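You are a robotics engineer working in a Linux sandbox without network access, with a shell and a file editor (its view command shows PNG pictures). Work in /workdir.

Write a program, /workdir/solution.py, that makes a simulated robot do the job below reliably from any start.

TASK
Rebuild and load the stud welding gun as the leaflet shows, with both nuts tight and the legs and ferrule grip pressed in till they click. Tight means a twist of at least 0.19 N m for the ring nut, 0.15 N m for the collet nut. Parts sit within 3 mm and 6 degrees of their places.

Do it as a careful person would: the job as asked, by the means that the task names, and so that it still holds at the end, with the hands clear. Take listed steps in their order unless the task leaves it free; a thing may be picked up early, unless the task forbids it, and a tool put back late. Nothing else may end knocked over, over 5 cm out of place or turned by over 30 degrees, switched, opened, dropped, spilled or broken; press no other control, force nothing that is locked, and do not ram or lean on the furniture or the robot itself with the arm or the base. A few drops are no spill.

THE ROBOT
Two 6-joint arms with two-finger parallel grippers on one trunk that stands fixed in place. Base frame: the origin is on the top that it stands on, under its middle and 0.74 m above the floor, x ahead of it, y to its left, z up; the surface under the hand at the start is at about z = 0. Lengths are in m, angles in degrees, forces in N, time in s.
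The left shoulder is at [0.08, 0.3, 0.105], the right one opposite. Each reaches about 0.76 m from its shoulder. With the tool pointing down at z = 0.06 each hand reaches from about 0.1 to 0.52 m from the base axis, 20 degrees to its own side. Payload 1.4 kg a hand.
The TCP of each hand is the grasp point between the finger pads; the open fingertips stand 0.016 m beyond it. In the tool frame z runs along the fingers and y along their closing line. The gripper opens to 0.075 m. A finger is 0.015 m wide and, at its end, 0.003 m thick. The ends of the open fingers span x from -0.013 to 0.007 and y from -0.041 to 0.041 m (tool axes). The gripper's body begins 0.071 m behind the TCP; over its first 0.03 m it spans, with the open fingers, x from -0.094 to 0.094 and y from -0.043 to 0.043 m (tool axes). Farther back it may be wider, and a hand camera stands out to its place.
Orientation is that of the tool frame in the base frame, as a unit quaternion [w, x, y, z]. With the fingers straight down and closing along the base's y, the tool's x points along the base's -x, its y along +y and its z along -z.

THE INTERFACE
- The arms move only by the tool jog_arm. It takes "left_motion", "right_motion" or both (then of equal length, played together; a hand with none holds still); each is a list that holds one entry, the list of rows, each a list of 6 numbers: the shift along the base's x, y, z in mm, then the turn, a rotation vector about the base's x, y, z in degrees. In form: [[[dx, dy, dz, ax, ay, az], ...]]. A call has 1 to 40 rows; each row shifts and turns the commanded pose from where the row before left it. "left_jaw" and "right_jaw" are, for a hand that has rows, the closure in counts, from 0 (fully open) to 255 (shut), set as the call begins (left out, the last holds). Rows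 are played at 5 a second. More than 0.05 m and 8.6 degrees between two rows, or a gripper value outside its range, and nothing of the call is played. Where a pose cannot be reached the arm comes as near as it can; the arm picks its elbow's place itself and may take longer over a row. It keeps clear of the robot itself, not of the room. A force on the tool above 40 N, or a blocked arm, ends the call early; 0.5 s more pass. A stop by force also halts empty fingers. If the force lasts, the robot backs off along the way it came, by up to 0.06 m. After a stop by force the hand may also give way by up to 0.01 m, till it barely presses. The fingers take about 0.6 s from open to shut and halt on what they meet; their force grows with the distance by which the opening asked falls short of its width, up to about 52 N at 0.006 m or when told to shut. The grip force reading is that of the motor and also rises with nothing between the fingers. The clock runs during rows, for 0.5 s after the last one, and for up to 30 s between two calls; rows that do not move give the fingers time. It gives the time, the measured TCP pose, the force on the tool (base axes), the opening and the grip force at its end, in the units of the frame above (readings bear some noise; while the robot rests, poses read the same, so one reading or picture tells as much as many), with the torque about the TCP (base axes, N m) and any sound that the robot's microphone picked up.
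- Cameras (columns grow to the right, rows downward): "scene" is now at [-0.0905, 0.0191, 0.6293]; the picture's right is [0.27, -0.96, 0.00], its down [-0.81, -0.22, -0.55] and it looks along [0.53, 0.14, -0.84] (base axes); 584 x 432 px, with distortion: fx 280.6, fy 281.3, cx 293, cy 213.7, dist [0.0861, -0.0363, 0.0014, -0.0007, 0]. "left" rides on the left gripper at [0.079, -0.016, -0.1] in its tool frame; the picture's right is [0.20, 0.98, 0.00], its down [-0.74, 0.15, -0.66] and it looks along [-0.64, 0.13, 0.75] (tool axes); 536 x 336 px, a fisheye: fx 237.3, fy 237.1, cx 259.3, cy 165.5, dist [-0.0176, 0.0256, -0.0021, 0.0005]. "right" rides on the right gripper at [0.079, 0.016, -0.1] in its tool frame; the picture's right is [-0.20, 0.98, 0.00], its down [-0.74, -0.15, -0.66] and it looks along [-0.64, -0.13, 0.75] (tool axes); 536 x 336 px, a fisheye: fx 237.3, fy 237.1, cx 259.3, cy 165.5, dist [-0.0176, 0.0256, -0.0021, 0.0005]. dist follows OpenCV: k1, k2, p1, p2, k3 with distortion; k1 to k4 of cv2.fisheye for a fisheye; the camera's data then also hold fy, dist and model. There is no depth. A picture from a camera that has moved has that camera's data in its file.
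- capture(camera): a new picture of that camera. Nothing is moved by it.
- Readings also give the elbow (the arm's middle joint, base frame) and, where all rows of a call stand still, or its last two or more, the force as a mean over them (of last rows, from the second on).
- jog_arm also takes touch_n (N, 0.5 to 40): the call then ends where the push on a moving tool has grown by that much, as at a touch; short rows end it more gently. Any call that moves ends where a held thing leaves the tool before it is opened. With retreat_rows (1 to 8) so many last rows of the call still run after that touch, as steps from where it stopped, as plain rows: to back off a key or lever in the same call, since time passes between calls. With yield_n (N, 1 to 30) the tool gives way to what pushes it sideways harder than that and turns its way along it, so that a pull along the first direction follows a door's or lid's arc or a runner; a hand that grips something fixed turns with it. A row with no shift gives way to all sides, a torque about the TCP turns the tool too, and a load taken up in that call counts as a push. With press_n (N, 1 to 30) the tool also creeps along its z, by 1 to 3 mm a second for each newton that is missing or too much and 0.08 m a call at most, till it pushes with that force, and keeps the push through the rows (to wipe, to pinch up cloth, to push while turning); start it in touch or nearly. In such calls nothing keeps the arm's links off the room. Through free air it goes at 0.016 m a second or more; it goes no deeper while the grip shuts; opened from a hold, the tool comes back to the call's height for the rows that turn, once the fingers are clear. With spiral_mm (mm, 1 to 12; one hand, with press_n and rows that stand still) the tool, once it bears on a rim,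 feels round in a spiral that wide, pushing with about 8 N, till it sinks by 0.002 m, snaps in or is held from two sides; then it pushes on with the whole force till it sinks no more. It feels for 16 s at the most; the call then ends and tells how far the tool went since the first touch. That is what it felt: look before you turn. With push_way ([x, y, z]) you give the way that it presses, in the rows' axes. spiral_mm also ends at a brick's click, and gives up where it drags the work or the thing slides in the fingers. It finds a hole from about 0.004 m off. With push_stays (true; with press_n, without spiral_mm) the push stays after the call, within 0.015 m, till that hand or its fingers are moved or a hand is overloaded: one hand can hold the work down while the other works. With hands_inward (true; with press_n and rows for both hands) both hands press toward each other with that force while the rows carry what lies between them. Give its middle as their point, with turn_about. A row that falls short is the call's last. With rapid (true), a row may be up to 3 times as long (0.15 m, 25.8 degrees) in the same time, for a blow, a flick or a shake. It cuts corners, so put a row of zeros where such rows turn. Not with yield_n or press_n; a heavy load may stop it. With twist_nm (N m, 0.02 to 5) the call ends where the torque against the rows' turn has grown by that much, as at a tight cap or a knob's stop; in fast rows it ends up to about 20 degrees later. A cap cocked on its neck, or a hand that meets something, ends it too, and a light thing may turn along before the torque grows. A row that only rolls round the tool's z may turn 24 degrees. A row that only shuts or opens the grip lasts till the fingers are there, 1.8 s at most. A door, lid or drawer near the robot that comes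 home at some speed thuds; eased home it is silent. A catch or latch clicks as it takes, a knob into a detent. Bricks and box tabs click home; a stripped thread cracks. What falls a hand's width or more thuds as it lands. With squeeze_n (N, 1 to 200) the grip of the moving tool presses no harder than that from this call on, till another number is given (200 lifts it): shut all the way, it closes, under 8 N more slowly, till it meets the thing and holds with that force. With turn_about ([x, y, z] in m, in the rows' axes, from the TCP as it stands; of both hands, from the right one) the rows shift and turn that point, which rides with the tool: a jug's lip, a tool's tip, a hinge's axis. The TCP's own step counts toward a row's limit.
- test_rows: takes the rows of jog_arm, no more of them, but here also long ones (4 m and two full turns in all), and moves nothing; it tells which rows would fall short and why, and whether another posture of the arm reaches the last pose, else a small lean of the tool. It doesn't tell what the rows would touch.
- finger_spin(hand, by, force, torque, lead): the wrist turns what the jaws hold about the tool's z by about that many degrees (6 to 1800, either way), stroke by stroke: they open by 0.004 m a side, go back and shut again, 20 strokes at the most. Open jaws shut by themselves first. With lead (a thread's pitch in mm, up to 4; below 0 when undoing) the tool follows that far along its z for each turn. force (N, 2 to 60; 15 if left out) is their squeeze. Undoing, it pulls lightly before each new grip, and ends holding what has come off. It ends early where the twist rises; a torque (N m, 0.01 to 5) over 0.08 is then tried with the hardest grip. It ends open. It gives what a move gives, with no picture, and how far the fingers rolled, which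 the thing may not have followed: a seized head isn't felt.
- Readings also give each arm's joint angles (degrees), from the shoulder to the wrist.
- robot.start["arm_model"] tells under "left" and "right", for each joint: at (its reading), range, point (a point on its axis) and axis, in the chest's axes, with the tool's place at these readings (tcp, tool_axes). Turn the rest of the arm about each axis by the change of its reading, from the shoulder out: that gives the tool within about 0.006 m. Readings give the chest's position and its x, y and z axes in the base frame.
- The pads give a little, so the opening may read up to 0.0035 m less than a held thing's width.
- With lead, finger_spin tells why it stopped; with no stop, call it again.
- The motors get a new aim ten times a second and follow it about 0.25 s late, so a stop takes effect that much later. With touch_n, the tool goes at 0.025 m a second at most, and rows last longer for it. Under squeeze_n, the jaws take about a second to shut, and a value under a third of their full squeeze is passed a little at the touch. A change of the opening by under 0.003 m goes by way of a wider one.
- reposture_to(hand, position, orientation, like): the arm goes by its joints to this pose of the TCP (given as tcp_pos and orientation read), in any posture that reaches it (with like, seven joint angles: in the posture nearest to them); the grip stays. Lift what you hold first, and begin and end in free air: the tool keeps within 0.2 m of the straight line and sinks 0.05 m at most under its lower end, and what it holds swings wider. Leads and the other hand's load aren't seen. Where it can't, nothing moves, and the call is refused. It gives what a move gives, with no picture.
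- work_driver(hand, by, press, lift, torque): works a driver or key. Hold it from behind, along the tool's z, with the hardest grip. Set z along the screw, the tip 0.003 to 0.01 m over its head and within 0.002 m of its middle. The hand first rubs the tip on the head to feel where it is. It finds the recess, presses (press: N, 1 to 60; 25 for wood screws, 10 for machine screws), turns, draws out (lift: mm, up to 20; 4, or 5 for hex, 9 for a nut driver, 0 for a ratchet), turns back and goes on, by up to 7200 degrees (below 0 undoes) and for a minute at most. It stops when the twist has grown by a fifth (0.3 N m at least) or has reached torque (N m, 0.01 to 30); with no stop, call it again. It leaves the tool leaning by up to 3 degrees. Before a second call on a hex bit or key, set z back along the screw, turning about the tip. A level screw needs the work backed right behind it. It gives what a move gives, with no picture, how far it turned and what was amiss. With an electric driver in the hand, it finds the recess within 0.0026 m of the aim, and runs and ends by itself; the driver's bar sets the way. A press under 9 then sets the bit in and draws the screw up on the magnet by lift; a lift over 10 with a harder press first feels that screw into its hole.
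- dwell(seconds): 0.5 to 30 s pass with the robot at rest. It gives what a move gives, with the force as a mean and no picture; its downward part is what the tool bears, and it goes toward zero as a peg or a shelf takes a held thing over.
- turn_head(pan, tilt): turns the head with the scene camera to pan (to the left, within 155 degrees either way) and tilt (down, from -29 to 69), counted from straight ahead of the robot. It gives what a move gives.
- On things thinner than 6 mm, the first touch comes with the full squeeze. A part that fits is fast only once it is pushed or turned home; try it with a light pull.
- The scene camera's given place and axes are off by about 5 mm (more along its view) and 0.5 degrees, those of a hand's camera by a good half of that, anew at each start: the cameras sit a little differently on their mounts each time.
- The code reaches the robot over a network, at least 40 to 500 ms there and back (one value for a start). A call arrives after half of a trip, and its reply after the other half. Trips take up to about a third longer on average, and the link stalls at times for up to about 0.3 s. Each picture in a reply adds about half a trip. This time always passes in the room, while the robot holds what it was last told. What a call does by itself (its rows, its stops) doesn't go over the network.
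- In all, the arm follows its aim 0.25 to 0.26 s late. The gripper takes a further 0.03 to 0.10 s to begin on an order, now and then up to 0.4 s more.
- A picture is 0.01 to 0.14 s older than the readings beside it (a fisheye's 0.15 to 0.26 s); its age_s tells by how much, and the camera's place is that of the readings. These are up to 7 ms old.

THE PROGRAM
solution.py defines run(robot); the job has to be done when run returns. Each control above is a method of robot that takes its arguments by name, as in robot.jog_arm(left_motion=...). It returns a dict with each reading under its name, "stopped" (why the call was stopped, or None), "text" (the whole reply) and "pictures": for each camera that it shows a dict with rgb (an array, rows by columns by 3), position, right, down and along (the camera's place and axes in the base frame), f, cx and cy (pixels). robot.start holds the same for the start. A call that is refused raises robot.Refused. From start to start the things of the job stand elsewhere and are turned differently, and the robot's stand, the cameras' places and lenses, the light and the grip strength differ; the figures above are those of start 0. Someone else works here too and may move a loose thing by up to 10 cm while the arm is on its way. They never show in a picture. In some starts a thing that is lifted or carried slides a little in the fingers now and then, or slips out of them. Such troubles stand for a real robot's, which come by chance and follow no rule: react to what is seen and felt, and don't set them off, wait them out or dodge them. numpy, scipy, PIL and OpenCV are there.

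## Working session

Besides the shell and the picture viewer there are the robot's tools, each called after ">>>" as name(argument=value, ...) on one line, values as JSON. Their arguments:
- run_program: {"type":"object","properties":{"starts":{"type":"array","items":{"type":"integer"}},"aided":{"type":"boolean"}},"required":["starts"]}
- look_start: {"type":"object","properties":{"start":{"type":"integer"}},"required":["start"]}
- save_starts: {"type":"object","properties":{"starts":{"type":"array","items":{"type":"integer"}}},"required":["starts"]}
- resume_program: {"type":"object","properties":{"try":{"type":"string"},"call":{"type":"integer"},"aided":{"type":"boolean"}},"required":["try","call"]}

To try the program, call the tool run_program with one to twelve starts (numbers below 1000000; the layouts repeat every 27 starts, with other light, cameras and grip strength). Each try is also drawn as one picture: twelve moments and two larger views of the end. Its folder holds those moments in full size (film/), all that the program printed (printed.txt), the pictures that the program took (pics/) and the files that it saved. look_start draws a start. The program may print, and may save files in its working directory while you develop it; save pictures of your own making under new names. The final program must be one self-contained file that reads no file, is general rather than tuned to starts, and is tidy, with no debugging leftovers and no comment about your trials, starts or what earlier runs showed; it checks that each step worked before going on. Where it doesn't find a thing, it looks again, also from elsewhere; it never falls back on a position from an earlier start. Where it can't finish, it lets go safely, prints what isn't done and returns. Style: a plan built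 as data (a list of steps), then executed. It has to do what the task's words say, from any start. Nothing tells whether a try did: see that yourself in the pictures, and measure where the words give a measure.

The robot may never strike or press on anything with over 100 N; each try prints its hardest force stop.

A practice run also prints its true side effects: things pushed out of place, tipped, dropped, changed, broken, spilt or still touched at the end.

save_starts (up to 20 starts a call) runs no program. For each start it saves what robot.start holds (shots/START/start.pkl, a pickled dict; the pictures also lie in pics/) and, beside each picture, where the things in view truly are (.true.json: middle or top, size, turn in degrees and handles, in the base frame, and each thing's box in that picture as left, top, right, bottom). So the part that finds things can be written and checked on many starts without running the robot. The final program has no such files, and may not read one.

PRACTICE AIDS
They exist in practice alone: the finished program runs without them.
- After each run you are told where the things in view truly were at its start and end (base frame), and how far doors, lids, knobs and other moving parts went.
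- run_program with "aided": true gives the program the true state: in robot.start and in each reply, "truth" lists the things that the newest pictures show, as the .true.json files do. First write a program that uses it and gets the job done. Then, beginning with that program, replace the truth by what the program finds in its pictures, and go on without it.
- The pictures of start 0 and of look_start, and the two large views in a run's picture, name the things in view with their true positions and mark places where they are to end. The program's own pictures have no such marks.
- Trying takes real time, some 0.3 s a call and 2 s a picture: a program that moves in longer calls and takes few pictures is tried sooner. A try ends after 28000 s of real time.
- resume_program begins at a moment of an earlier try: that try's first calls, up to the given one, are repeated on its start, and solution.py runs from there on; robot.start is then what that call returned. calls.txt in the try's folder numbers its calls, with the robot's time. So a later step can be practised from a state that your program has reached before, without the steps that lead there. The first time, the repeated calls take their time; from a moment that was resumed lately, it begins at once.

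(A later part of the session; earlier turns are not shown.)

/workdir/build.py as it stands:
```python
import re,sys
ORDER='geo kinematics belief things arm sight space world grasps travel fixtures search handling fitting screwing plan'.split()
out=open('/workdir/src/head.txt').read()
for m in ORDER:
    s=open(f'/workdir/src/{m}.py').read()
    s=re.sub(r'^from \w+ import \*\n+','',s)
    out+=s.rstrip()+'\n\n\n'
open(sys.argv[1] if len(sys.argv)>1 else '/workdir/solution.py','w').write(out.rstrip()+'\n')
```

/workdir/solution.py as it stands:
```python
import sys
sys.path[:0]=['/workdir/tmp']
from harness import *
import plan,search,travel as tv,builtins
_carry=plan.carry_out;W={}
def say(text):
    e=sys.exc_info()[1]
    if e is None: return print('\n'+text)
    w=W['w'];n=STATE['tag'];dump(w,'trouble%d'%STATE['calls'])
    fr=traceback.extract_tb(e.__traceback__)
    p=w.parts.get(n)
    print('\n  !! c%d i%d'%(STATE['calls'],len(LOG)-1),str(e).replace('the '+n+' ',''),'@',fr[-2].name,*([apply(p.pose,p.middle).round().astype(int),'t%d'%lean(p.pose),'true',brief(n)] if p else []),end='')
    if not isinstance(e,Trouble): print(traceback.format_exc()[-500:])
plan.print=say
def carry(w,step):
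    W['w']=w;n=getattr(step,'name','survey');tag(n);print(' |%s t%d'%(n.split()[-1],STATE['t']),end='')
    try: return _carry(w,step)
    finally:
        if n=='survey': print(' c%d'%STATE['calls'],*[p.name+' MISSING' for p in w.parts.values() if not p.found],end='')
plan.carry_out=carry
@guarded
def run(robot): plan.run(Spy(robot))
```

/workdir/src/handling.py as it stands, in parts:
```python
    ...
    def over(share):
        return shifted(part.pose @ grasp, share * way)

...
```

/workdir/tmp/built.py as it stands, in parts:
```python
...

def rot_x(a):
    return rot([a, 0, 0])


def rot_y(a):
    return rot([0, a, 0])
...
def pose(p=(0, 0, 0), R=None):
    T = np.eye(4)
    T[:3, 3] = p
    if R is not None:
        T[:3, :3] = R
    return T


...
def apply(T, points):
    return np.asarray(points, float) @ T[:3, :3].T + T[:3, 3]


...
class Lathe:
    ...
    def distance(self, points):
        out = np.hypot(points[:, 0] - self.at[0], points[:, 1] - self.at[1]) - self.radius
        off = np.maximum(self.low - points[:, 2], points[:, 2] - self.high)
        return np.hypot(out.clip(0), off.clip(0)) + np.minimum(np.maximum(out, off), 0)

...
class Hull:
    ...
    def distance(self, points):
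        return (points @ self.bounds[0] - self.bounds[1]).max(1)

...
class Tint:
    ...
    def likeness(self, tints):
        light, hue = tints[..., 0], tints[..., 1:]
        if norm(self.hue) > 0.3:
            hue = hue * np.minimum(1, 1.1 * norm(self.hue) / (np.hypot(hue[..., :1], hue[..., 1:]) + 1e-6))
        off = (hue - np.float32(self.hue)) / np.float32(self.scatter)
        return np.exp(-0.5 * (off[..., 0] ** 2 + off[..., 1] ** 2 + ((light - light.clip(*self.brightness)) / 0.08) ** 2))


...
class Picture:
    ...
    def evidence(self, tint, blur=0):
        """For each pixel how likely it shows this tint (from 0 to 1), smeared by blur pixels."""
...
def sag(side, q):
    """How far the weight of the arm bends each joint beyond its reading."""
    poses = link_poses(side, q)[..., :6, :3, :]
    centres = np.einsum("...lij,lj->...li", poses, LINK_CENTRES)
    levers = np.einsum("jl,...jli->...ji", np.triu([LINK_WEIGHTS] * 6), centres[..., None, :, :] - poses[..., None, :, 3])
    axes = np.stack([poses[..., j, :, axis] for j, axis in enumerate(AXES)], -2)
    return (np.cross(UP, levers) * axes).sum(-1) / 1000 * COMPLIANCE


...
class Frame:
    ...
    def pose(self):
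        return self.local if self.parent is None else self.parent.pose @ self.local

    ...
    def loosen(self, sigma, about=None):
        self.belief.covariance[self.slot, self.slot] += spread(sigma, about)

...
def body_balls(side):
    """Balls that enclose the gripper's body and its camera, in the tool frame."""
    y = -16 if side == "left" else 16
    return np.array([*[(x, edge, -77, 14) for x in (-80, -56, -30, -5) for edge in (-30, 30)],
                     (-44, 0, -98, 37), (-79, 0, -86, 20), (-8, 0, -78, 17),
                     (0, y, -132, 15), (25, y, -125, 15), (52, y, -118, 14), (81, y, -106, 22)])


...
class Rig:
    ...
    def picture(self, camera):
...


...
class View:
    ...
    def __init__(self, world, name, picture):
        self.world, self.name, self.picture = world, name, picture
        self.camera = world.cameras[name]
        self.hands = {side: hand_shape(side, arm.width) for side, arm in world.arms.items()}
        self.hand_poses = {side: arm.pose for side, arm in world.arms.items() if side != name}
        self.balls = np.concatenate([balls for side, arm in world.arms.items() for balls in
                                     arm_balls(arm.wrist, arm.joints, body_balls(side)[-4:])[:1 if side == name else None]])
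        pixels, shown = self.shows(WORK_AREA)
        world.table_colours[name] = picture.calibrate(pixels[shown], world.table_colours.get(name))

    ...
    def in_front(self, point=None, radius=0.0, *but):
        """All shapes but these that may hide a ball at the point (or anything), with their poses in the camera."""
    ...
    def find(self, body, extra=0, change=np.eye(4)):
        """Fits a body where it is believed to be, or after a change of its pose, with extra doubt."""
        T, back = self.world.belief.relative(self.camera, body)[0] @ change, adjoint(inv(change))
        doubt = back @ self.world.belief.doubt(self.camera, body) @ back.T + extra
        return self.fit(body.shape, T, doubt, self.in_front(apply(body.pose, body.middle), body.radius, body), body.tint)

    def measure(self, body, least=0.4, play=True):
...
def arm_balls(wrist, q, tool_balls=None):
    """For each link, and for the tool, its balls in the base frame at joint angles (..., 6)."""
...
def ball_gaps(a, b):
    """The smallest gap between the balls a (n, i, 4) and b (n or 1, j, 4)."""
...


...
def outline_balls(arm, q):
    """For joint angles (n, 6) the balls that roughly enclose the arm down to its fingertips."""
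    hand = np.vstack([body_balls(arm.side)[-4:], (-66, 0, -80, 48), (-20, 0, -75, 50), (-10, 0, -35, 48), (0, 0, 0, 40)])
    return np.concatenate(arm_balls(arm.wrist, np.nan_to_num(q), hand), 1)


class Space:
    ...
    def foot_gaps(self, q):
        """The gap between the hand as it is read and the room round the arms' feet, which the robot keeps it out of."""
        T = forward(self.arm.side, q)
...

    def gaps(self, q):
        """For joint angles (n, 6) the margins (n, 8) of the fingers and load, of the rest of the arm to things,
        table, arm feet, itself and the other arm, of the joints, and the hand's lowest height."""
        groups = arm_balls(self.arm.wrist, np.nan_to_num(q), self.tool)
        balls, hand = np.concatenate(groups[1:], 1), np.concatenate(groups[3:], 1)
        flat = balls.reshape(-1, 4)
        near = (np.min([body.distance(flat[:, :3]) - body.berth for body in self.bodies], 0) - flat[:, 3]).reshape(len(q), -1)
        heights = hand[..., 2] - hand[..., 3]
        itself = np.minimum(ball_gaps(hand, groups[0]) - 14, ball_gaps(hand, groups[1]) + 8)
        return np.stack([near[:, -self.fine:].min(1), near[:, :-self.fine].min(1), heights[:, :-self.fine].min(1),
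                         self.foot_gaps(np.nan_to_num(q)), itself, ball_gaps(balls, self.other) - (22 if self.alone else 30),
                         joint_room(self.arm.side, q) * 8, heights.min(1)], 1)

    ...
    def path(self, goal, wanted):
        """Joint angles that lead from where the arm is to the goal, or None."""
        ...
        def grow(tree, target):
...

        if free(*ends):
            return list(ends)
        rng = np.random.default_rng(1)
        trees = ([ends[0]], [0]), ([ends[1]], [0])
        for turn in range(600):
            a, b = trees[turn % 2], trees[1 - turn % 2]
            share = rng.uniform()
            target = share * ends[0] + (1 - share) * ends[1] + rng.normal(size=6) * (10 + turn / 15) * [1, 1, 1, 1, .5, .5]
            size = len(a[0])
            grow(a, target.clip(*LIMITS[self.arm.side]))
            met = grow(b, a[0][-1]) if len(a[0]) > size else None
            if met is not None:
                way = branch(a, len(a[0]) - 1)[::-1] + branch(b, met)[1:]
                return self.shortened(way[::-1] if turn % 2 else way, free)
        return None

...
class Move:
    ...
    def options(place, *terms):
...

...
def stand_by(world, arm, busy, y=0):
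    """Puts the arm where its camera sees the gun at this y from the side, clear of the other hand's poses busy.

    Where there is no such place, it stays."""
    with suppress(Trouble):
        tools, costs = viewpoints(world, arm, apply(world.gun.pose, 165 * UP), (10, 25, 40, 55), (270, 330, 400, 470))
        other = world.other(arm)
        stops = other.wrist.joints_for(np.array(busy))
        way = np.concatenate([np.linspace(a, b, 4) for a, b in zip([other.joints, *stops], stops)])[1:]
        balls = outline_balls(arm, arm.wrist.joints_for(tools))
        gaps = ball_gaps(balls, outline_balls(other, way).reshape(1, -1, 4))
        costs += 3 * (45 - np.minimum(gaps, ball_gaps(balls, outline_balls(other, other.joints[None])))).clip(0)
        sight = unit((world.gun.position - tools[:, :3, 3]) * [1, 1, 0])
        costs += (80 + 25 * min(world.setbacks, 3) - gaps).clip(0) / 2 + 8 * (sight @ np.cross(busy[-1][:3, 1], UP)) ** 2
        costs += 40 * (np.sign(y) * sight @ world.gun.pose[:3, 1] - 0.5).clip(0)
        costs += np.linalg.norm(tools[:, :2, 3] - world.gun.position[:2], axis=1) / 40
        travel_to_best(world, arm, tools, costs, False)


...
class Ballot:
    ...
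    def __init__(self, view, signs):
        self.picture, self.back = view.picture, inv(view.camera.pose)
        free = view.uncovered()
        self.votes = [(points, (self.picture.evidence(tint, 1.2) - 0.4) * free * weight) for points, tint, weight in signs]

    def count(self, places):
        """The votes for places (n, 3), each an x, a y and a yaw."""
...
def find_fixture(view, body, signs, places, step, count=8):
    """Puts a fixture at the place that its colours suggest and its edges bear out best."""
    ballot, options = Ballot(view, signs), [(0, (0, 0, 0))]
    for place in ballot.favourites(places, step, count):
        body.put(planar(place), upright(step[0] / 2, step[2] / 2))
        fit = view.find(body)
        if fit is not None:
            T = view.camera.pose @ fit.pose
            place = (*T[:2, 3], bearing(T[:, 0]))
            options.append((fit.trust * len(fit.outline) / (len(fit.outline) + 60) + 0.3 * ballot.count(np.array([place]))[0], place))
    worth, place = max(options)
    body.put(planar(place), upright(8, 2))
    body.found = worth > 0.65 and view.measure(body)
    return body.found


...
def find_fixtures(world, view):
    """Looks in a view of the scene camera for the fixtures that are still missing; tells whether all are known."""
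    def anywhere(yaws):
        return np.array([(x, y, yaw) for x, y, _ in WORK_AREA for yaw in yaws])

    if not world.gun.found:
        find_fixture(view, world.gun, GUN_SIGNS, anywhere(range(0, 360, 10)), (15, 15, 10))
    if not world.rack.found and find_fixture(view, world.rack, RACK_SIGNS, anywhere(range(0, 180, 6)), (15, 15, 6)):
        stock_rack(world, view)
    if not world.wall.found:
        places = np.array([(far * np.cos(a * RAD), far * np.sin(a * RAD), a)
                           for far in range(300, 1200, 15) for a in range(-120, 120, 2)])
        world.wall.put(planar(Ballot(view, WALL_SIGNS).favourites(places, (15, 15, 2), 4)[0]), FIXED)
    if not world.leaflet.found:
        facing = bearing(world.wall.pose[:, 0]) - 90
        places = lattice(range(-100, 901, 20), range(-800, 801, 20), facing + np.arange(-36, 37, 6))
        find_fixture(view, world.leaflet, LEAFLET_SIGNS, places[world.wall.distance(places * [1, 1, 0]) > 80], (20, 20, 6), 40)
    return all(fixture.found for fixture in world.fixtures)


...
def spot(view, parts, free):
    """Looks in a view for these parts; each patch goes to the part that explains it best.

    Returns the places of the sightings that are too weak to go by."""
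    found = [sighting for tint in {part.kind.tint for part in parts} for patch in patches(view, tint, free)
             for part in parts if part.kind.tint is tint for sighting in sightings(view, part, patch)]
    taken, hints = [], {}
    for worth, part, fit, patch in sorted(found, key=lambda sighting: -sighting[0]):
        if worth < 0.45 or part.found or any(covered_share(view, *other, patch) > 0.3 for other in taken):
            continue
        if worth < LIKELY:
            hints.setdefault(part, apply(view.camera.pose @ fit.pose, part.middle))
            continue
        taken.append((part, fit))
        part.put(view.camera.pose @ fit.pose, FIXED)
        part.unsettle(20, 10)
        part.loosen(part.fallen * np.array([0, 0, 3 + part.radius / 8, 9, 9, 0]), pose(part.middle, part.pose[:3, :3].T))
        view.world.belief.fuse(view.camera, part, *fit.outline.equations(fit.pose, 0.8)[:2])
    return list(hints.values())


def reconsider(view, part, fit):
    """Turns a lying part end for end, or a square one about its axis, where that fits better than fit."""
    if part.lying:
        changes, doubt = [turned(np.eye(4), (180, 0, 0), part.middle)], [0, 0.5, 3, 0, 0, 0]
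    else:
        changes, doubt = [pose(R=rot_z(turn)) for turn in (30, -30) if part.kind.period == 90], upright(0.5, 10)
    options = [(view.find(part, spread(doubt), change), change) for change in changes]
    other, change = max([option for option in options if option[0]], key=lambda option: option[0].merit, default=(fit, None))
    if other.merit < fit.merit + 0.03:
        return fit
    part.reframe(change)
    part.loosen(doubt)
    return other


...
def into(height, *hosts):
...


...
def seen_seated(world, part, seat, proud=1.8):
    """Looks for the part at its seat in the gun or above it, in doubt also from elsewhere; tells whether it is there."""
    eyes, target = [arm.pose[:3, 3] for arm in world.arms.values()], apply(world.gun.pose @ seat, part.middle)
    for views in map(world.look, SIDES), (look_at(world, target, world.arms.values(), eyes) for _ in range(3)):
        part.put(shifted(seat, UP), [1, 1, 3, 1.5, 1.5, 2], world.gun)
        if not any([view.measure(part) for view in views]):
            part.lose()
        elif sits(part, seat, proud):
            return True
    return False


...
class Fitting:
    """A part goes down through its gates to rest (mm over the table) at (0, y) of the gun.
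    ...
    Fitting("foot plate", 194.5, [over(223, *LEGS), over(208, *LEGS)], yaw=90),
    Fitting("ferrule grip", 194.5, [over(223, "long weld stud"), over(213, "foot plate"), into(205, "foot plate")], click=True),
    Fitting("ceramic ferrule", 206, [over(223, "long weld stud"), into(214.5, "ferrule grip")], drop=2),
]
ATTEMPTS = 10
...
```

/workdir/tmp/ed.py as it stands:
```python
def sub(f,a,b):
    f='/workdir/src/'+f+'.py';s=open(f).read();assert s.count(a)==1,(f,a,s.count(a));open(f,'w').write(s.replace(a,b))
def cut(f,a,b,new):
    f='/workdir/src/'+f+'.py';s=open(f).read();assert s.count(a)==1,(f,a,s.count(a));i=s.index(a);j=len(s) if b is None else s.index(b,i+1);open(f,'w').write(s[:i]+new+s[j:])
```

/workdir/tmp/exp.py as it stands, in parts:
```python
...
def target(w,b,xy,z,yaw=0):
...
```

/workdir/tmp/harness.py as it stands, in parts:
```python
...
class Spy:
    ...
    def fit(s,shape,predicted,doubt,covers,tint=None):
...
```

```bash
cd /workdir; cp -r src tmp/src_v7; cat > tmp/e1.py <<'EOF'
import sys; sys.path.insert(0,'/workdir/tmp')
from ed import *
sub('geo','''def rot_x(a):
    return rot([a, 0, 0])


''','')
sub('geo','''        return np.exp(-0.5 * (off[..., 0] ** 2 + off[..., 1] ** 2 + ((light - light.clip(*self.brightness)) / 0.08) ** 2))
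''','''        beyond = (light - light.clip(*self.brightness)) / 0.08
        return np.exp(-0.5 * (off[..., 0] ** 2 + off[..., 1] ** 2 + beyond ** 2))
''')
sub('kinematics','''    levers = np.einsum("jl,...jli->...ji", np.triu([LINK_WEIGHTS] * 6), centres[..., None, :, :] - poses[..., None, :, 3])
''','''    arms = centres[..., None, :, :] - poses[..., None, :, 3]
    levers = np.einsum("jl,...jli->...ji", np.triu([LINK_WEIGHTS] * 6), arms)
''')
sub('sight','''        self.balls = np.concatenate([balls for side, arm in world.arms.items() for balls in
                                     arm_balls(arm.wrist, arm.joints, body_balls(side)[-4:])[:1 if side == name else None]])
''','''        links = {side: arm_balls(arm.wrist, arm.joints, body_balls(side)[-4:]) for side, arm in world.arms.items()}
        self.balls = np.concatenate([balls for side in SIDES for balls in links[side][:1 if side == name else None]])
''')
sub('sight','''        return self.fit(body.shape, T, doubt, self.in_front(apply(body.pose, body.middle), body.radius, body), body.tint)
''','''        covers = self.in_front(apply(body.pose, body.middle), body.radius, body)
        return self.fit(body.shape, T, doubt, covers, body.tint)
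''')
sub('space','''    hand = np.vstack([body_balls(arm.side)[-4:], (-66, 0, -80, 48), (-20, 0, -75, 50), (-10, 0, -35, 48), (0, 0, 0, 40)])
''','''    hand = [*body_balls(arm.side)[-4:], (-66, 0, -80, 48), (-20, 0, -75, 50), (-10, 0, -35, 48), (0, 0, 0, 40)]
''')
sub('space','''        near = (np.min([body.distance(flat[:, :3]) - body.berth for body in self.bodies], 0) - flat[:, 3]).reshape(len(q), -1)
''','''        near = np.min([body.distance(flat[:, :3]) - body.berth for body in self.bodies], 0) - flat[:, 3]
        near = near.reshape(len(q), -1)
''')
sub('space','''        return np.stack([near[:, -self.fine:].min(1), near[:, :-self.fine].min(1), heights[:, :-self.fine].min(1),
                         self.foot_gaps(np.nan_to_num(q)), itself, ball_gaps(balls, self.other) - (22 if self.alone else 30),
''','''        apart = ball_gaps(balls, self.other) - (22 if self.alone else 30)
        return np.stack([near[:, -self.fine:].min(1), near[:, :-self.fine].min(1), heights[:, :-self.fine].min(1),
                         self.foot_gaps(np.nan_to_num(q)), itself, apart,
''')
sub('space','''            target = share * ends[0] + (1 - share) * ends[1] + rng.normal(size=6) * (10 + turn / 15) * [1, 1, 1, 1, .5, .5]
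            size = len(a[0])
            grow(a, target.clip(*LIMITS[self.arm.side]))
''','''            detour = rng.normal(size=6) * (10 + turn / 15) * [1, 1, 1, 1, 0.5, 0.5]
            size = len(a[0])
            grow(a, (share * ends[0] + (1 - share) * ends[1] + detour).clip(*LIMITS[self.arm.side]))
''')
sub('travel','''        costs += (80 + 25 * min(world.setbacks, 3) - gaps).clip(0) / 2 + 8 * (sight @ np.cross(busy[-1][:3, 1], UP)) ** 2
''','''        costs += (80 + 25 * min(world.setbacks, 3) - gaps).clip(0) / 2
        costs += 8 * (sight @ np.cross(busy[-1][:3, 1], UP)) ** 2
''')
sub('fixtures','''        self.votes = [(points, (self.picture.evidence(tint, 1.2) - 0.4) * free * weight) for points, tint, weight in signs]
''','''        self.votes = [(points, (self.picture.evidence(tint, 1.2) - 0.4) * free * weight)
                      for points, tint, weight in signs]
''')
sub('fixtures','''            options.append((fit.trust * len(fit.outline) / (len(fit.outline) + 60) + 0.3 * ballot.count(np.array([place]))[0], place))
''','''            support = fit.trust * len(fit.outline) / (len(fit.outline) + 60)
            options.append((support + 0.3 * ballot.count(np.array([place]))[0], place))
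''')
sub('fixtures','''        find_fixture(view, world.leaflet, LEAFLET_SIGNS, places[world.wall.distance(places * [1, 1, 0]) > 80], (20, 20, 6), 40)
''','''        places = places[world.wall.distance(places * [1, 1, 0]) > 80]
        find_fixture(view, world.leaflet, LEAFLET_SIGNS, places, (20, 20, 6), 40)
''')
sub('search','''        part.loosen(part.fallen * np.array([0, 0, 3 + part.radius / 8, 9, 9, 0]), pose(part.middle, part.pose[:3, :3].T))
''','''        if part.fallen:
            part.loosen([0, 0, 3 + part.radius / 8, 9, 9, 0], pose(part.middle, part.pose[:3, :3].T))
''')
sub('search','''    other, change = max([option for option in options if option[0]], key=lambda option: option[0].merit, default=(fit, None))
''','''    options = [option for option in options if option[0]]
    other, change = max(options, key=lambda option: option[0].merit, default=(fit, None))
''')
sub('fitting','''    """Looks for the part at its seat in the gun or above it, in doubt also from elsewhere; tells whether it is there."""
''','''    """Looks for the part at its seat in the gun or above, in doubt also from elsewhere; tells whether it is there."""
''')
sub('plan','''    Fitting("ferrule grip", 194.5, [over(223, "long weld stud"), over(213, "foot plate"), into(205, "foot plate")], click=True),
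''','''    Fitting("ferrule grip", 194.5, [over(223, "long weld stud"), over(213, "foot plate"), into(205, "foot plate")],
            click=True),
''')
EOF
python3 tmp/e1.py; awk 'length>120 {print FILENAME": "FNR": "length}' src/*.py; python3 build.py; python3 -c "import solution"; python3 -m pyflakes solution.py 2>&1 | head; wc -l solution.py; cp solution.py tmp/solution_044.py
```

```text
python3.13: No module named pyflakes
2717 solution.py
```

>>> run_program(starts=[310,311,314,315,316,319,320,323,317,318,312,313])

```text
start 310: the program ran to its end; ended at 1120 s after 508 calls; force stops 0; side effects: none; picture: runs/044_start310/film.png
truly, at the start (base frame, m): plunge spring middle [0.454, 0.071, 0.011], turned -172.0 degrees; gun piston middle [0.345, 0.413, 0.029], turned 111.0 degrees; dust bellows middle [0.292, 0.355, 0.011], turned -178.0 degrees; stud collet middle [0.442, -0.024, 0.019], turned 165.0 degrees; long weld stud middle [0.38, -0.095, 0.029], turned -90.0 degrees; foot plate middle [0.247, -0.115, 0.006], turned 11.0 degrees; ceramic ferrule middle [0.296, 0.013, 0.008], turned -141.0 degrees; ring nut middle [0.403, 0.305, 0.008], turned -39.0 degrees; collet nut middle [0.178, 0.153, 0.008], turned 94.0 degrees; gun leg middle [0.38, -0.145, 0.063], turned -90.0 degrees; gun leg middle [0.38, -0.195, 0.063], turned -90.0 degrees; ferrule grip middle [0.21, 0.036, 0.01], turned 174.0 degrees; leaflet middle [0.635, 0.471, 0.133], turned -98.0 degrees
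truly, at the end (base frame, m): gun piston middle [0.33, 0.15, 0.141], turned 88.0 degrees; dust bellows middle [0.33, 0.15, 0.142], turned 73.0 degrees; stud collet middle [0.33, 0.15, 0.173], turned 180.0 degrees; long weld stud middle [0.33, 0.149, 0.198], turned 0.0 degrees; foot plate middle [0.33, 0.15, 0.2], turned 90.0 degrees; ceramic ferrule middle [0.33, 0.15, 0.214], turned -131.0 degrees; ring nut middle [0.33, 0.15, 0.123], turned -40.0 degrees; collet nut middle [0.33, 0.15, 0.166], turned 43.0 degrees; gun leg middle [0.33, 0.196, 0.149], turned -48.0 degrees; gun leg middle [0.33, 0.104, 0.149], turned -70.0 degrees; ferrule grip middle [0.33, 0.15, 0.205], turned -136.0 degrees
The gun is rebuilt and loaded.

start 311: the program ran to its end; ended at 1073 s after 588 calls; force stops 0; side effects: none; picture: runs/044_start311/film.png
truly, at the start (base frame, m): plunge spring middle [0.152, 0.125, 0.011], turned 104.0 degrees; gun piston middle [0.226, 0.306, 0.029], turned -44.0 degrees; dust bellows middle [0.328, 0.258, 0.011], turned -129.0 degrees; stud collet middle [0.329, -0.117, 0.019], turned -42.0 degrees; long weld stud middle [0.38, -0.145, 0.029], turned -90.0 degrees; foot plate middle [0.232, -0.088, 0.006], turned -7.0 degrees; ceramic ferrule middle [0.185, -0.023, 0.008], turned -165.0 degrees; ring nut middle [0.24, 0.252, 0.008], turned -91.0 degrees; collet nut middle [0.232, 0.466, 0.008], turned 163.0 degrees; gun leg middle [0.38, -0.195, 0.063], turned -90.0 degrees; gun leg middle [0.38, -0.245, 0.063], turned -90.0 degrees; ferrule grip middle [0.3, -0.347, 0.01], turned -8.0 degrees; leaflet middle [0.556, 0.392, 0.133], turned -75.0 degrees
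truly, at the end (base frame, m): gun piston middle [0.33, 0.1, 0.141], turned -2.0 degrees; dust bellows middle [0.33, 0.1, 0.142], turned 170.0 degrees; stud collet middle [0.33, 0.1, 0.173], turned 8.0 degrees; long weld stud middle [0.329, 0.1, 0.198], turned -80.0 degrees; foot plate middle [0.33, 0.1, 0.2], turned 90.0 degrees; ceramic ferrule middle [0.33, 0.1, 0.214], turned -84.0 degrees; ring nut middle [0.33, 0.1, 0.123], turned -131.0 degrees; collet nut middle [0.33, 0.1, 0.166], turned 21.0 degrees; gun leg middle [0.33, 0.146, 0.149], turned -50.0 degrees; gun leg middle [0.33, 0.054, 0.149], turned -50.0 degrees; ferrule grip middle [0.33, 0.1, 0.205], turned 4.0 degrees; leaflet middle [0.556, 0.392, 0.133], turned -75.0 degrees
While fitting the plunge spring: the plunge spring is not where it was.
The gun is rebuilt and loaded.

start 314: the program ran to its end; ended at 996 s after 491 calls; force stops 0; side effects: none; picture: runs/044_start314/film.png
truly, at the start (base frame, m): plunge spring middle [0.264, -0.254, 0.011], turned -23.0 degrees; gun piston middle [0.334, 0.286, 0.029], turned 37.0 degrees; dust bellows middle [0.483, 0.258, 0.011], turned 175.0 degrees; stud collet middle [0.425, -0.144, 0.019], turned -163.0 degrees; long weld stud middle [0.38, -0.245, 0.029], turned -90.0 degrees; foot plate middle [0.199, 0.111, 0.006], turned -89.0 degrees; ceramic ferrule middle [0.362, -0.429, 0.008], turned -3.0 degrees; ring nut middle [0.378, 0.181, 0.008], turned -95.0 degrees; collet nut middle [0.427, 0.072, 0.008], turned 145.0 degrees; gun leg middle [0.38, -0.295, 0.063], turned -90.0 degrees; gun leg middle [0.38, -0.345, 0.063], turned -90.0 degrees; ferrule grip middle [0.541, -0.08, 0.01], turned -90.0 degrees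; leaflet middle [0.634, 0.306, 0.133], turned -86.0 degrees
truly, at the end (base frame, m): gun piston middle [0.33, 0.0, 0.141], turned -2.0 degrees; dust bellows middle [0.33, 0.0, 0.142], turned 165.0 degrees; stud collet middle [0.33, 0.0, 0.173], turned -172.0 degrees; foot plate middle [0.33, 0.0, 0.2], turned -90.0 degrees; ceramic ferrule middle [0.329, 0.0, 0.214], turned 48.0 degrees; ring nut middle [0.33, 0.0, 0.123], turned -94.0 degrees; collet nut middle [0.33, 0.0, 0.166], turned -167.0 degrees; gun leg middle [0.33, 0.046, 0.149], turned -30.0 degrees; gun leg middle [0.33, -0.046, 0.149], turned -40.0 degrees; ferrule grip middle [0.329, 0.0, 0.205], turned -86.0 degrees
The gun is rebuilt and loaded.

start 315: the program ran to its end; ended at 962 s after 530 calls; force stops 0; side effects: none; picture: runs/044_start315/film.png
truly, at the start (base frame, m): plunge spring middle [0.265, 0.478, 0.011], turned 43.0 degrees; gun piston middle [0.185, 0.209, 0.029], turned 174.0 degrees; dust bellows middle [0.358, 0.265, 0.011], turned -19.0 degrees; stud collet middle [0.21, -0.094, 0.019], turned -148.0 degrees; long weld stud middle [0.38, -0.145, 0.029], turned -90.0 degrees; foot plate middle [0.504, -0.112, 0.006], turned -171.0 degrees; ceramic ferrule middle [0.322, -0.294, 0.008], turned 94.0 degrees; ring nut middle [0.465, 0.163, 0.008], turned 64.0 degrees; collet nut middle [0.364, 0.387, 0.008], turned 168.0 degrees; gun leg middle [0.38, -0.195, 0.063], turned -90.0 degrees; gun leg middle [0.38, -0.245, 0.063], turned -90.0 degrees; ferrule grip middle [0.216, 0.08, 0.01], turned -75.0 degrees; leaflet middle [0.625, 0.375, 0.133], turned -86.0 degrees
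truly, at the end (base frame, m): gun piston middle [0.33, 0.1, 0.141], turned 90.0 degrees; dust bellows middle [0.33, 0.1, 0.142], turned -18.0 degrees; stud collet middle [0.33, 0.1, 0.173], turned -56.0 degrees; foot plate middle [0.33, 0.1, 0.2], turned -90.0 degrees; ceramic ferrule middle [0.33, 0.1, 0.214], turned 104.0 degrees; ring nut middle [0.33, 0.1, 0.123], turned 144.0 degrees; collet nut middle [0.33, 0.1, 0.166], turned 88.0 degrees; gun leg middle [0.33, 0.146, 0.149], turned -50.0 degrees; gun leg middle [0.33, 0.054, 0.149], turned -60.0 degrees; ferrule grip middle [0.33, 0.1, 0.205], turned -66.0 degrees
While fitting the plunge spring: the plunge spring has moved.
The gun is rebuilt and loaded.

start 316: the program ran to its end; ended at 1191 s after 601 calls; force stops 0; side effects: none; picture: runs/044_start316/film.png
truly, at the start (base frame, m): plunge spring middle [0.449, 0.043, 0.011], turned -155.0 degrees; gun piston middle [0.426, 0.259, 0.029], turned -36.0 degrees; dust bellows middle [0.161, 0.218, 0.011], turned -176.0 degrees; stud collet middle [0.295, -0.255, 0.019], turned 4.0 degrees; long weld stud middle [0.38, -0.145, 0.029], turned -90.0 degrees; foot plate middle [0.183, -0.092, 0.006], turned 61.0 degrees; ceramic ferrule middle [0.24, -0.313, 0.008], turned 31.0 degrees; ring nut middle [0.285, 0.269, 0.008], turned -57.0 degrees; collet nut middle [0.333, 0.4, 0.008], turned 55.0 degrees; gun leg middle [0.38, -0.195, 0.063], turned -90.0 degrees; gun leg middle [0.38, -0.245, 0.063], turned -90.0 degrees; ferrule grip middle [0.283, -0.083, 0.01], turned -143.0 degrees; leaflet middle [0.609, 0.332, 0.133], turned -99.0 degrees
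truly, at the end (base frame, m): gun piston middle [0.33, 0.1, 0.141], turned -91.0 degrees; dust bellows middle [0.33, 0.1, 0.142], turned 84.0 degrees; stud collet middle [0.33, 0.1, 0.173], turned 56.0 degrees; long weld stud middle [0.331, 0.1, 0.198], turned -10.0 degrees; foot plate middle [0.33, 0.1, 0.2], turned 90.0 degrees; ceramic ferrule middle [0.33, 0.1, 0.214], turned 104.0 degrees; ring nut middle [0.33, 0.1, 0.123], turned -88.0 degrees; collet nut middle [0.33, 0.1, 0.166], turned -36.0 degrees; gun leg middle [0.33, 0.146, 0.149], turned -52.0 degrees; gun leg middle [0.33, 0.054, 0.149], turned -40.0 degrees; ferrule grip middle [0.33, 0.1, 0.205], turned -104.0 degrees
While fitting the second gun leg: the second gun leg does not go in.
The gun is rebuilt and loaded.

start 319: the program ran to its end; ended at 1247 s after 609 calls; force stops 0; side effects: none; picture: runs/044_start319/film.png
truly, at the start (base frame, m): plunge spring middle [0.201, 0.368, 0.011], turned -153.0 degrees; gun piston middle [0.344, 0.344, 0.029], turned 136.0 degrees; dust bellows middle [0.21, 0.175, 0.011], turned -54.0 degrees; stud collet middle [0.317, -0.297, 0.019], turned 67.0 degrees; long weld stud middle [0.38, -0.145, 0.029], turned -90.0 degrees; foot plate middle [0.125, 0.015, 0.006], turned -56.0 degrees; ceramic ferrule middle [0.199, -0.002, 0.008], turned -106.0 degrees; ring nut middle [0.486, -0.035, 0.008], turned -156.0 degrees; collet nut middle [0.283, 0.301, 0.008], turned 121.0 degrees; gun leg middle [0.38, -0.195, 0.063], turned -90.0 degrees; gun leg middle [0.38, -0.245, 0.063], turned -90.0 degrees; ferrule grip middle [0.256, -0.078, 0.01], turned -75.0 degrees; leaflet middle [0.643, 0.436, 0.133], turned -93.0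 degrees
truly, at the end (base frame, m): gun piston middle [0.33, 0.1, 0.141], turned 90.0 degrees; dust bellows middle [0.33, 0.1, 0.142], turned 45.0 degrees; stud collet middle [0.33, 0.1, 0.173], turned 63.0 degrees; foot plate middle [0.329, 0.1, 0.2], turned -90.0 degrees; ceramic ferrule middle [0.329, 0.1, 0.214], turned -139.0 degrees; ring nut middle [0.33, 0.1, 0.123], turned -146.0 degrees; collet nut middle [0.33, 0.1, 0.166], turned 20.0 degrees; gun leg middle [0.33, 0.146, 0.149], turned -50.0 degrees; gun leg middle [0.33, 0.054, 0.149], turned -60.0 degrees; ferrule grip middle [0.329, 0.1, 0.205], turned -67.0 degrees
While fitting the long weld stud: the long weld stud does not go in.
While fitting the long weld stud: the long weld stud does not go in.
The gun is rebuilt and loaded.

start 320: the program ran to its end; ended at 1018 s after 489 calls; force stops 0; side effects: none; picture: runs/044_start320/film.png
truly, at the start (base frame, m): plunge spring middle [0.216, 0.12, 0.011], turned -43.0 degrees; gun piston middle [0.402, 0.468, 0.029], turned 138.0 degrees; dust bellows middle [0.263, 0.338, 0.011], turned 4.0 degrees; stud collet middle [0.292, 0.217, 0.019], turned 167.0 degrees; long weld stud middle [0.38, -0.145, 0.029], turned -90.0 degrees; foot plate middle [0.148, -0.116, 0.006], turned 113.0 degrees; ceramic ferrule middle [0.426, 0.005, 0.008], turned -157.0 degrees; ring nut middle [0.201, 0.361, 0.008], turned 81.0 degrees; collet nut middle [0.432, 0.286, 0.008], turned -43.0 degrees; gun leg middle [0.38, -0.195, 0.063], turned -90.0 degrees; gun leg middle [0.38, -0.245, 0.063], turned -90.0 degrees; ferrule grip middle [0.431, 0.141, 0.01], turned -84.0 degrees; leaflet middle [0.597, 0.431, 0.133], turned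 -91.0 degrees
truly, at the end (base frame, m): gun piston middle [0.33, 0.1, 0.141], turned 89.0 degrees; dust bellows middle [0.33, 0.1, 0.142], turned -55.0 degrees; stud collet middle [0.33, 0.1, 0.173], turned 167.0 degrees; long weld stud middle [0.331, 0.1, 0.198], turned -10.0 degrees; foot plate middle [0.33, 0.101, 0.2], turned 90.0 degrees; ceramic ferrule middle [0.33, 0.101, 0.214], turned 153.0 degrees; ring nut middle [0.33, 0.1, 0.123], turned 142.0 degrees; collet nut middle [0.33, 0.1, 0.166], turned -84.0 degrees; gun leg middle [0.33, 0.146, 0.149], turned -53.0 degrees; gun leg middle [0.33, 0.054, 0.149], turned -61.0 degrees; ferrule grip middle [0.33, 0.101, 0.205], turned 4.0 degrees
The gun is rebuilt and loaded.

start 323: the program ran to its end; ended at 1044 s after 607 calls; force stops 0; side effects: none; picture: runs/044_start323/film.png
truly, at the start (base frame, m): plunge spring middle [0.181, 0.065, 0.011], turned 152.0 degrees; gun piston middle [0.238, 0.173, 0.029], turned 44.0 degrees; dust bellows middle [0.416, -0.004, 0.011], turned -46.0 degrees; stud collet middle [0.385, -0.286, 0.019], turned -150.0 degrees; long weld stud middle [0.33, -0.195, 0.029], turned -90.0 degrees; foot plate middle [0.229, -0.136, 0.006], turned -169.0 degrees; ceramic ferrule middle [0.434, -0.281, 0.008], turned -108.0 degrees; ring nut middle [0.398, 0.24, 0.008], turned 140.0 degrees; collet nut middle [0.131, 0.108, 0.008], turned -40.0 degrees; gun leg middle [0.33, -0.245, 0.063], turned -90.0 degrees; gun leg middle [0.33, -0.295, 0.063], turned -90.0 degrees; ferrule grip middle [0.142, -0.016, 0.01], turned -170.0 degrees; leaflet middle [0.584, 0.326, 0.133], turned -97.0 degrees
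truly, at the end (base frame, m): gun piston middle [0.28, 0.05, 0.141], turned -1.0 degrees; dust bellows middle [0.28, 0.05, 0.142], turned -115.0 degrees; stud collet middle [0.28, 0.05, 0.173], turned 145.0 degrees; foot plate middle [0.279, 0.05, 0.2], turned -90.0 degrees; ceramic ferrule middle [0.279, 0.05, 0.214], turned -68.0 degrees; ring nut middle [0.28, 0.05, 0.123], turned 140.0 degrees; collet nut middle [0.28, 0.05, 0.166], turned 59.0 degrees; gun leg middle [0.28, 0.096, 0.149], turned -118.0 degrees; gun leg middle [0.28, 0.004, 0.149], turned -20.0 degrees; ferrule grip middle [0.279, 0.05, 0.205], turned -95.0 degrees; leaflet middle [0.584, 0.326, 0.133], turned -97.0 degrees
While fitting the first gun leg: the first gun leg sticks above its seat.
While fitting the ferrule grip: the ferrule grip did not click.
The gun is rebuilt and loaded.

start 317: the program ran to its end; ended at 1008 s after 574 calls; force stops 0; side effects: none; picture: runs/044_start317/film.png
truly, at the start (base frame, m): plunge spring middle [0.452, 0.144, 0.011], turned 9.0 degrees; gun piston middle [0.151, 0.248, 0.029], turned 91.0 degrees; dust bellows middle [0.131, 0.432, 0.011], turned -179.0 degrees; stud collet middle [0.152, -0.125, 0.019], turned -96.0 degrees; long weld stud middle [0.38, -0.145, 0.029], turned -90.0 degrees; foot plate middle [0.31, -0.377, 0.006], turned 21.0 degrees; ceramic ferrule middle [0.421, -0.017, 0.008], turned 158.0 degrees; ring nut middle [0.232, 0.397, 0.008], turned -35.0 degrees; collet nut middle [0.34, 0.329, 0.008], turned 177.0 degrees; gun leg middle [0.38, -0.195, 0.063], turned -90.0 degrees; gun leg middle [0.38, -0.245, 0.063], turned -90.0 degrees; ferrule grip middle [0.185, -0.27, 0.01], turned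 -177.0 degrees; leaflet middle [0.505, 0.396, 0.133], turned -99.0 degrees
truly, at the end (base frame, m): gun piston middle [0.33, 0.1, 0.141], turned -2.0 degrees; dust bellows middle [0.33, 0.1, 0.142], turned -23.0 degrees; stud collet middle [0.33, 0.1, 0.173], turned -65.0 degrees; long weld stud middle [0.33, 0.1, 0.198], turned -20.0 degrees; foot plate middle [0.33, 0.1, 0.2], turned 90.0 degrees; ceramic ferrule middle [0.33, 0.099, 0.214], turned 79.0 degrees; ring nut middle [0.33, 0.1, 0.123], turned -115.0 degrees; collet nut middle [0.33, 0.1, 0.166], turned 145.0 degrees; gun leg middle [0.33, 0.146, 0.149], turned -50.0 degrees; gun leg middle [0.33, 0.054, 0.149], turned -60.0 degrees; ferrule grip middle [0.33, 0.1, 0.205], turned -107.0 degrees; leaflet middle [0.512, 0.396, 0.133], turned -97.0 degrees
While fitting the plunge spring: the plunge spring is not where it was.
The gun is rebuilt and loaded.

start 318: the program ran to its end; ended at 858 s after 316 calls; force stops 0; side effects: none; picture: runs/044_start318/film.png
truly, at the start (base frame, m): plunge spring middle [0.231, -0.118, 0.011], turned -104.0 degrees; gun piston middle [0.139, 0.098, 0.029], turned 101.0 degrees; dust bellows middle [0.114, 0.169, 0.011], turned -106.0 degrees; stud collet middle [0.477, -0.272, 0.019], turned 139.0 degrees; long weld stud middle [0.442, -0.117, 0.029], turned -45.0 degrees; foot plate middle [0.304, -0.277, 0.006], turned 157.0 degrees; ceramic ferrule middle [0.341, 0.065, 0.008], turned -24.0 degrees; ring nut middle [0.208, 0.245, 0.008], turned 174.0 degrees; collet nut middle [0.076, 0.035, 0.008], turned 146.0 degrees; gun leg middle [0.477, -0.152, 0.063], turned -45.0 degrees; gun leg middle [0.513, -0.187, 0.063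], turned -45.0 degrees; ferrule grip middle [0.207, -0.171, 0.01], turned 74.0 degrees; leaflet middle [0.265, 0.417, 0.133], turned -42.0 degrees
truly, at the end (base frame, m): gun piston middle [0.233, 0.021, 0.141], turned 135.0 degrees; dust bellows middle [0.233, 0.021, 0.142], turned -101.0 degrees; stud collet middle [0.233, 0.021, 0.173], turned -168.0 degrees; long weld stud middle [0.442, -0.117, 0.029], turned -45.0 degrees; foot plate middle [0.304, -0.277, 0.006], turned 157.0 degrees; ceramic ferrule middle [0.341, 0.065, 0.008], turned -24.0 degrees; ring nut middle [0.233, 0.021, 0.123], turned 129.0 degrees; collet nut middle [0.076, 0.035, 0.008], turned 146.0 degrees; gun leg middle [0.477, -0.152, 0.063], turned -45.0 degrees; gun leg middle [0.513, -0.187, 0.063], turned -45.0 degrees; ferrule grip middle [0.207, -0.171, 0.01], turned 74.0 degrees; leaflet middle [0.265, 0.417, 0.133], turned -42.0 degrees
While fitting the collet nut: no arm can bring the collet nut to its place.
While fitting the collet nut: no arm can bring the collet nut to its place.
While fitting the collet nut: no arm can bring the collet nut to its place.
While fitting the collet nut: no arm can bring the collet nut to its place.
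While fitting the collet nut: no arm can bring the collet nut to its place.
While fitting the collet nut: no arm can bring the collet nut to its place.
While fitting the collet nut: no arm can bring the collet nut to its place.
While fitting the collet nut: no arm can bring the collet nut to its place.
While fitting the collet nut: no arm can bring the collet nut to its place.
While fitting the collet nut: no arm can bring the collet nut to its place.
Not done: fitting the collet nut, tightening the collet nut, fitting the long weld stud, fitting the first gun leg, fitting the second gun leg, fitting the foot plate, fitting the ferrule grip, fitting the ceramic ferrule.

start 312: the program ran to its end; ended at 1050 s after 554 calls; force stops 0; side effects: none; picture: runs/044_start312/film.png
truly, at the start (base frame, m): plunge spring middle [0.372, 0.219, 0.011], turned 147.0 degrees; dust bellows middle [0.153, 0.509, 0.011], turned -17.0 degrees; stud collet middle [0.258, 0.001, 0.019], turned 27.0 degrees; long weld stud middle [0.33, -0.095, 0.029], turned -90.0 degrees; foot plate middle [0.43, 0.054, 0.006], turned -96.0 degrees; ceramic ferrule middle [0.255, -0.178, 0.008], turned 121.0 degrees; ring nut middle [0.306, 0.377, 0.008], turned -177.0 degrees; collet nut middle [0.299, 0.561, 0.008], turned 63.0 degrees; gun leg middle [0.33, -0.145, 0.063], turned -90.0 degrees; gun leg middle [0.33, -0.195, 0.063], turned -90.0 degrees; ferrule grip middle [0.191, 0.251, 0.01], turned -69.0 degrees; leaflet middle [0.566, 0.453, 0.133], turned -78.0 degrees
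truly, at the end (base frame, m): gun piston middle [0.28, 0.15, 0.141], turned 179.0 degrees; dust bellows middle [0.28, 0.15, 0.142], turned -174.0 degrees; stud collet middle [0.28, 0.15, 0.173], turned 27.0 degrees; foot plate middle [0.28, 0.15, 0.2], turned -90.0 degrees; ceramic ferrule middle [0.28, 0.15, 0.214], turned 180.0 degrees; ring nut middle [0.28, 0.15, 0.123], turned 82.0 degrees; collet nut middle [0.28, 0.15, 0.166], turned -60.0 degrees; gun leg middle [0.28, 0.196, 0.149], turned -49.0 degrees; gun leg middle [0.28, 0.104, 0.149], turned -50.0 degrees; ferrule grip middle [0.28, 0.15, 0.205], turned -108.0 degrees
While fitting the plunge spring: the plunge spring has moved.
While fitting the plunge spring: the plunge spring has moved.
While fitting the plunge spring: the plunge spring has moved.
The gun is rebuilt and loaded.

start 313: the program ran to its end; ended at 1689 s after 863 calls; force stops 0; side effects: none; picture: runs/044_start313/film.png
truly, at the start (base frame, m): plunge spring middle [0.228, 0.234, 0.011], turned 93.0 degrees; gun piston middle [0.068, -0.144, 0.029], turned -18.0 degrees; dust bellows middle [0.365, -0.066, 0.011], turned 15.0 degrees; stud collet middle [0.343, -0.248, 0.019], turned -88.0 degrees; long weld stud middle [0.33, -0.395, 0.029], turned -90.0 degrees; foot plate middle [0.06, -0.472, 0.006], turned 49.0 degrees; ceramic ferrule middle [0.124, -0.224, 0.008], turned 75.0 degrees; ring nut middle [0.292, -0.008, 0.008], turned -87.0 degrees; collet nut middle [0.156, -0.146, 0.008], turned 90.0 degrees; gun leg middle [0.33, -0.445, 0.063], turned -90.0 degrees; gun leg middle [0.33, -0.495, 0.063], turned -90.0 degrees; ferrule grip middle [0.392, -0.553, 0.01], turned -39.0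 degrees; leaflet middle [0.518, 0.097, 0.133], turned -91.0 degrees
truly, at the end (base frame, m): gun piston middle [0.28, -0.15, 0.141], turned -1.0 degrees; dust bellows middle [0.28, -0.15, 0.142], turned 13.0 degrees; long weld stud middle [0.28, -0.15, 0.198], turned -10.0 degrees; foot plate middle [0.28, -0.15, 0.2], turned -90.0 degrees; ceramic ferrule middle [0.28, -0.15, 0.214], turned 86.0 degrees; ring nut middle [0.28, -0.15, 0.123], turned -102.0 degrees; collet nut middle [0.28, -0.15, 0.166], turned 38.0 degrees; gun leg middle [0.28, -0.104, 0.149], turned -11.0 degrees; gun leg middle [0.28, -0.196, 0.149], turned 20.0 degrees; ferrule grip middle [0.28, -0.15, 0.205], turned -9.0 degrees
While fitting the first gun leg: the first gun leg does not go in.
While fitting the first gun leg: the first gun leg does not go in.
While fitting the first gun leg: the first gun leg does not go in.
While fitting the ceramic ferrule: the left arm was stopped.
While fitting the ceramic ferrule: the left arm was stopped.
While fitting the ceramic ferrule: the left arm was stopped.
While fitting the ceramic ferrule: the right arm was stopped.
The gun is rebuilt and loaded.
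```

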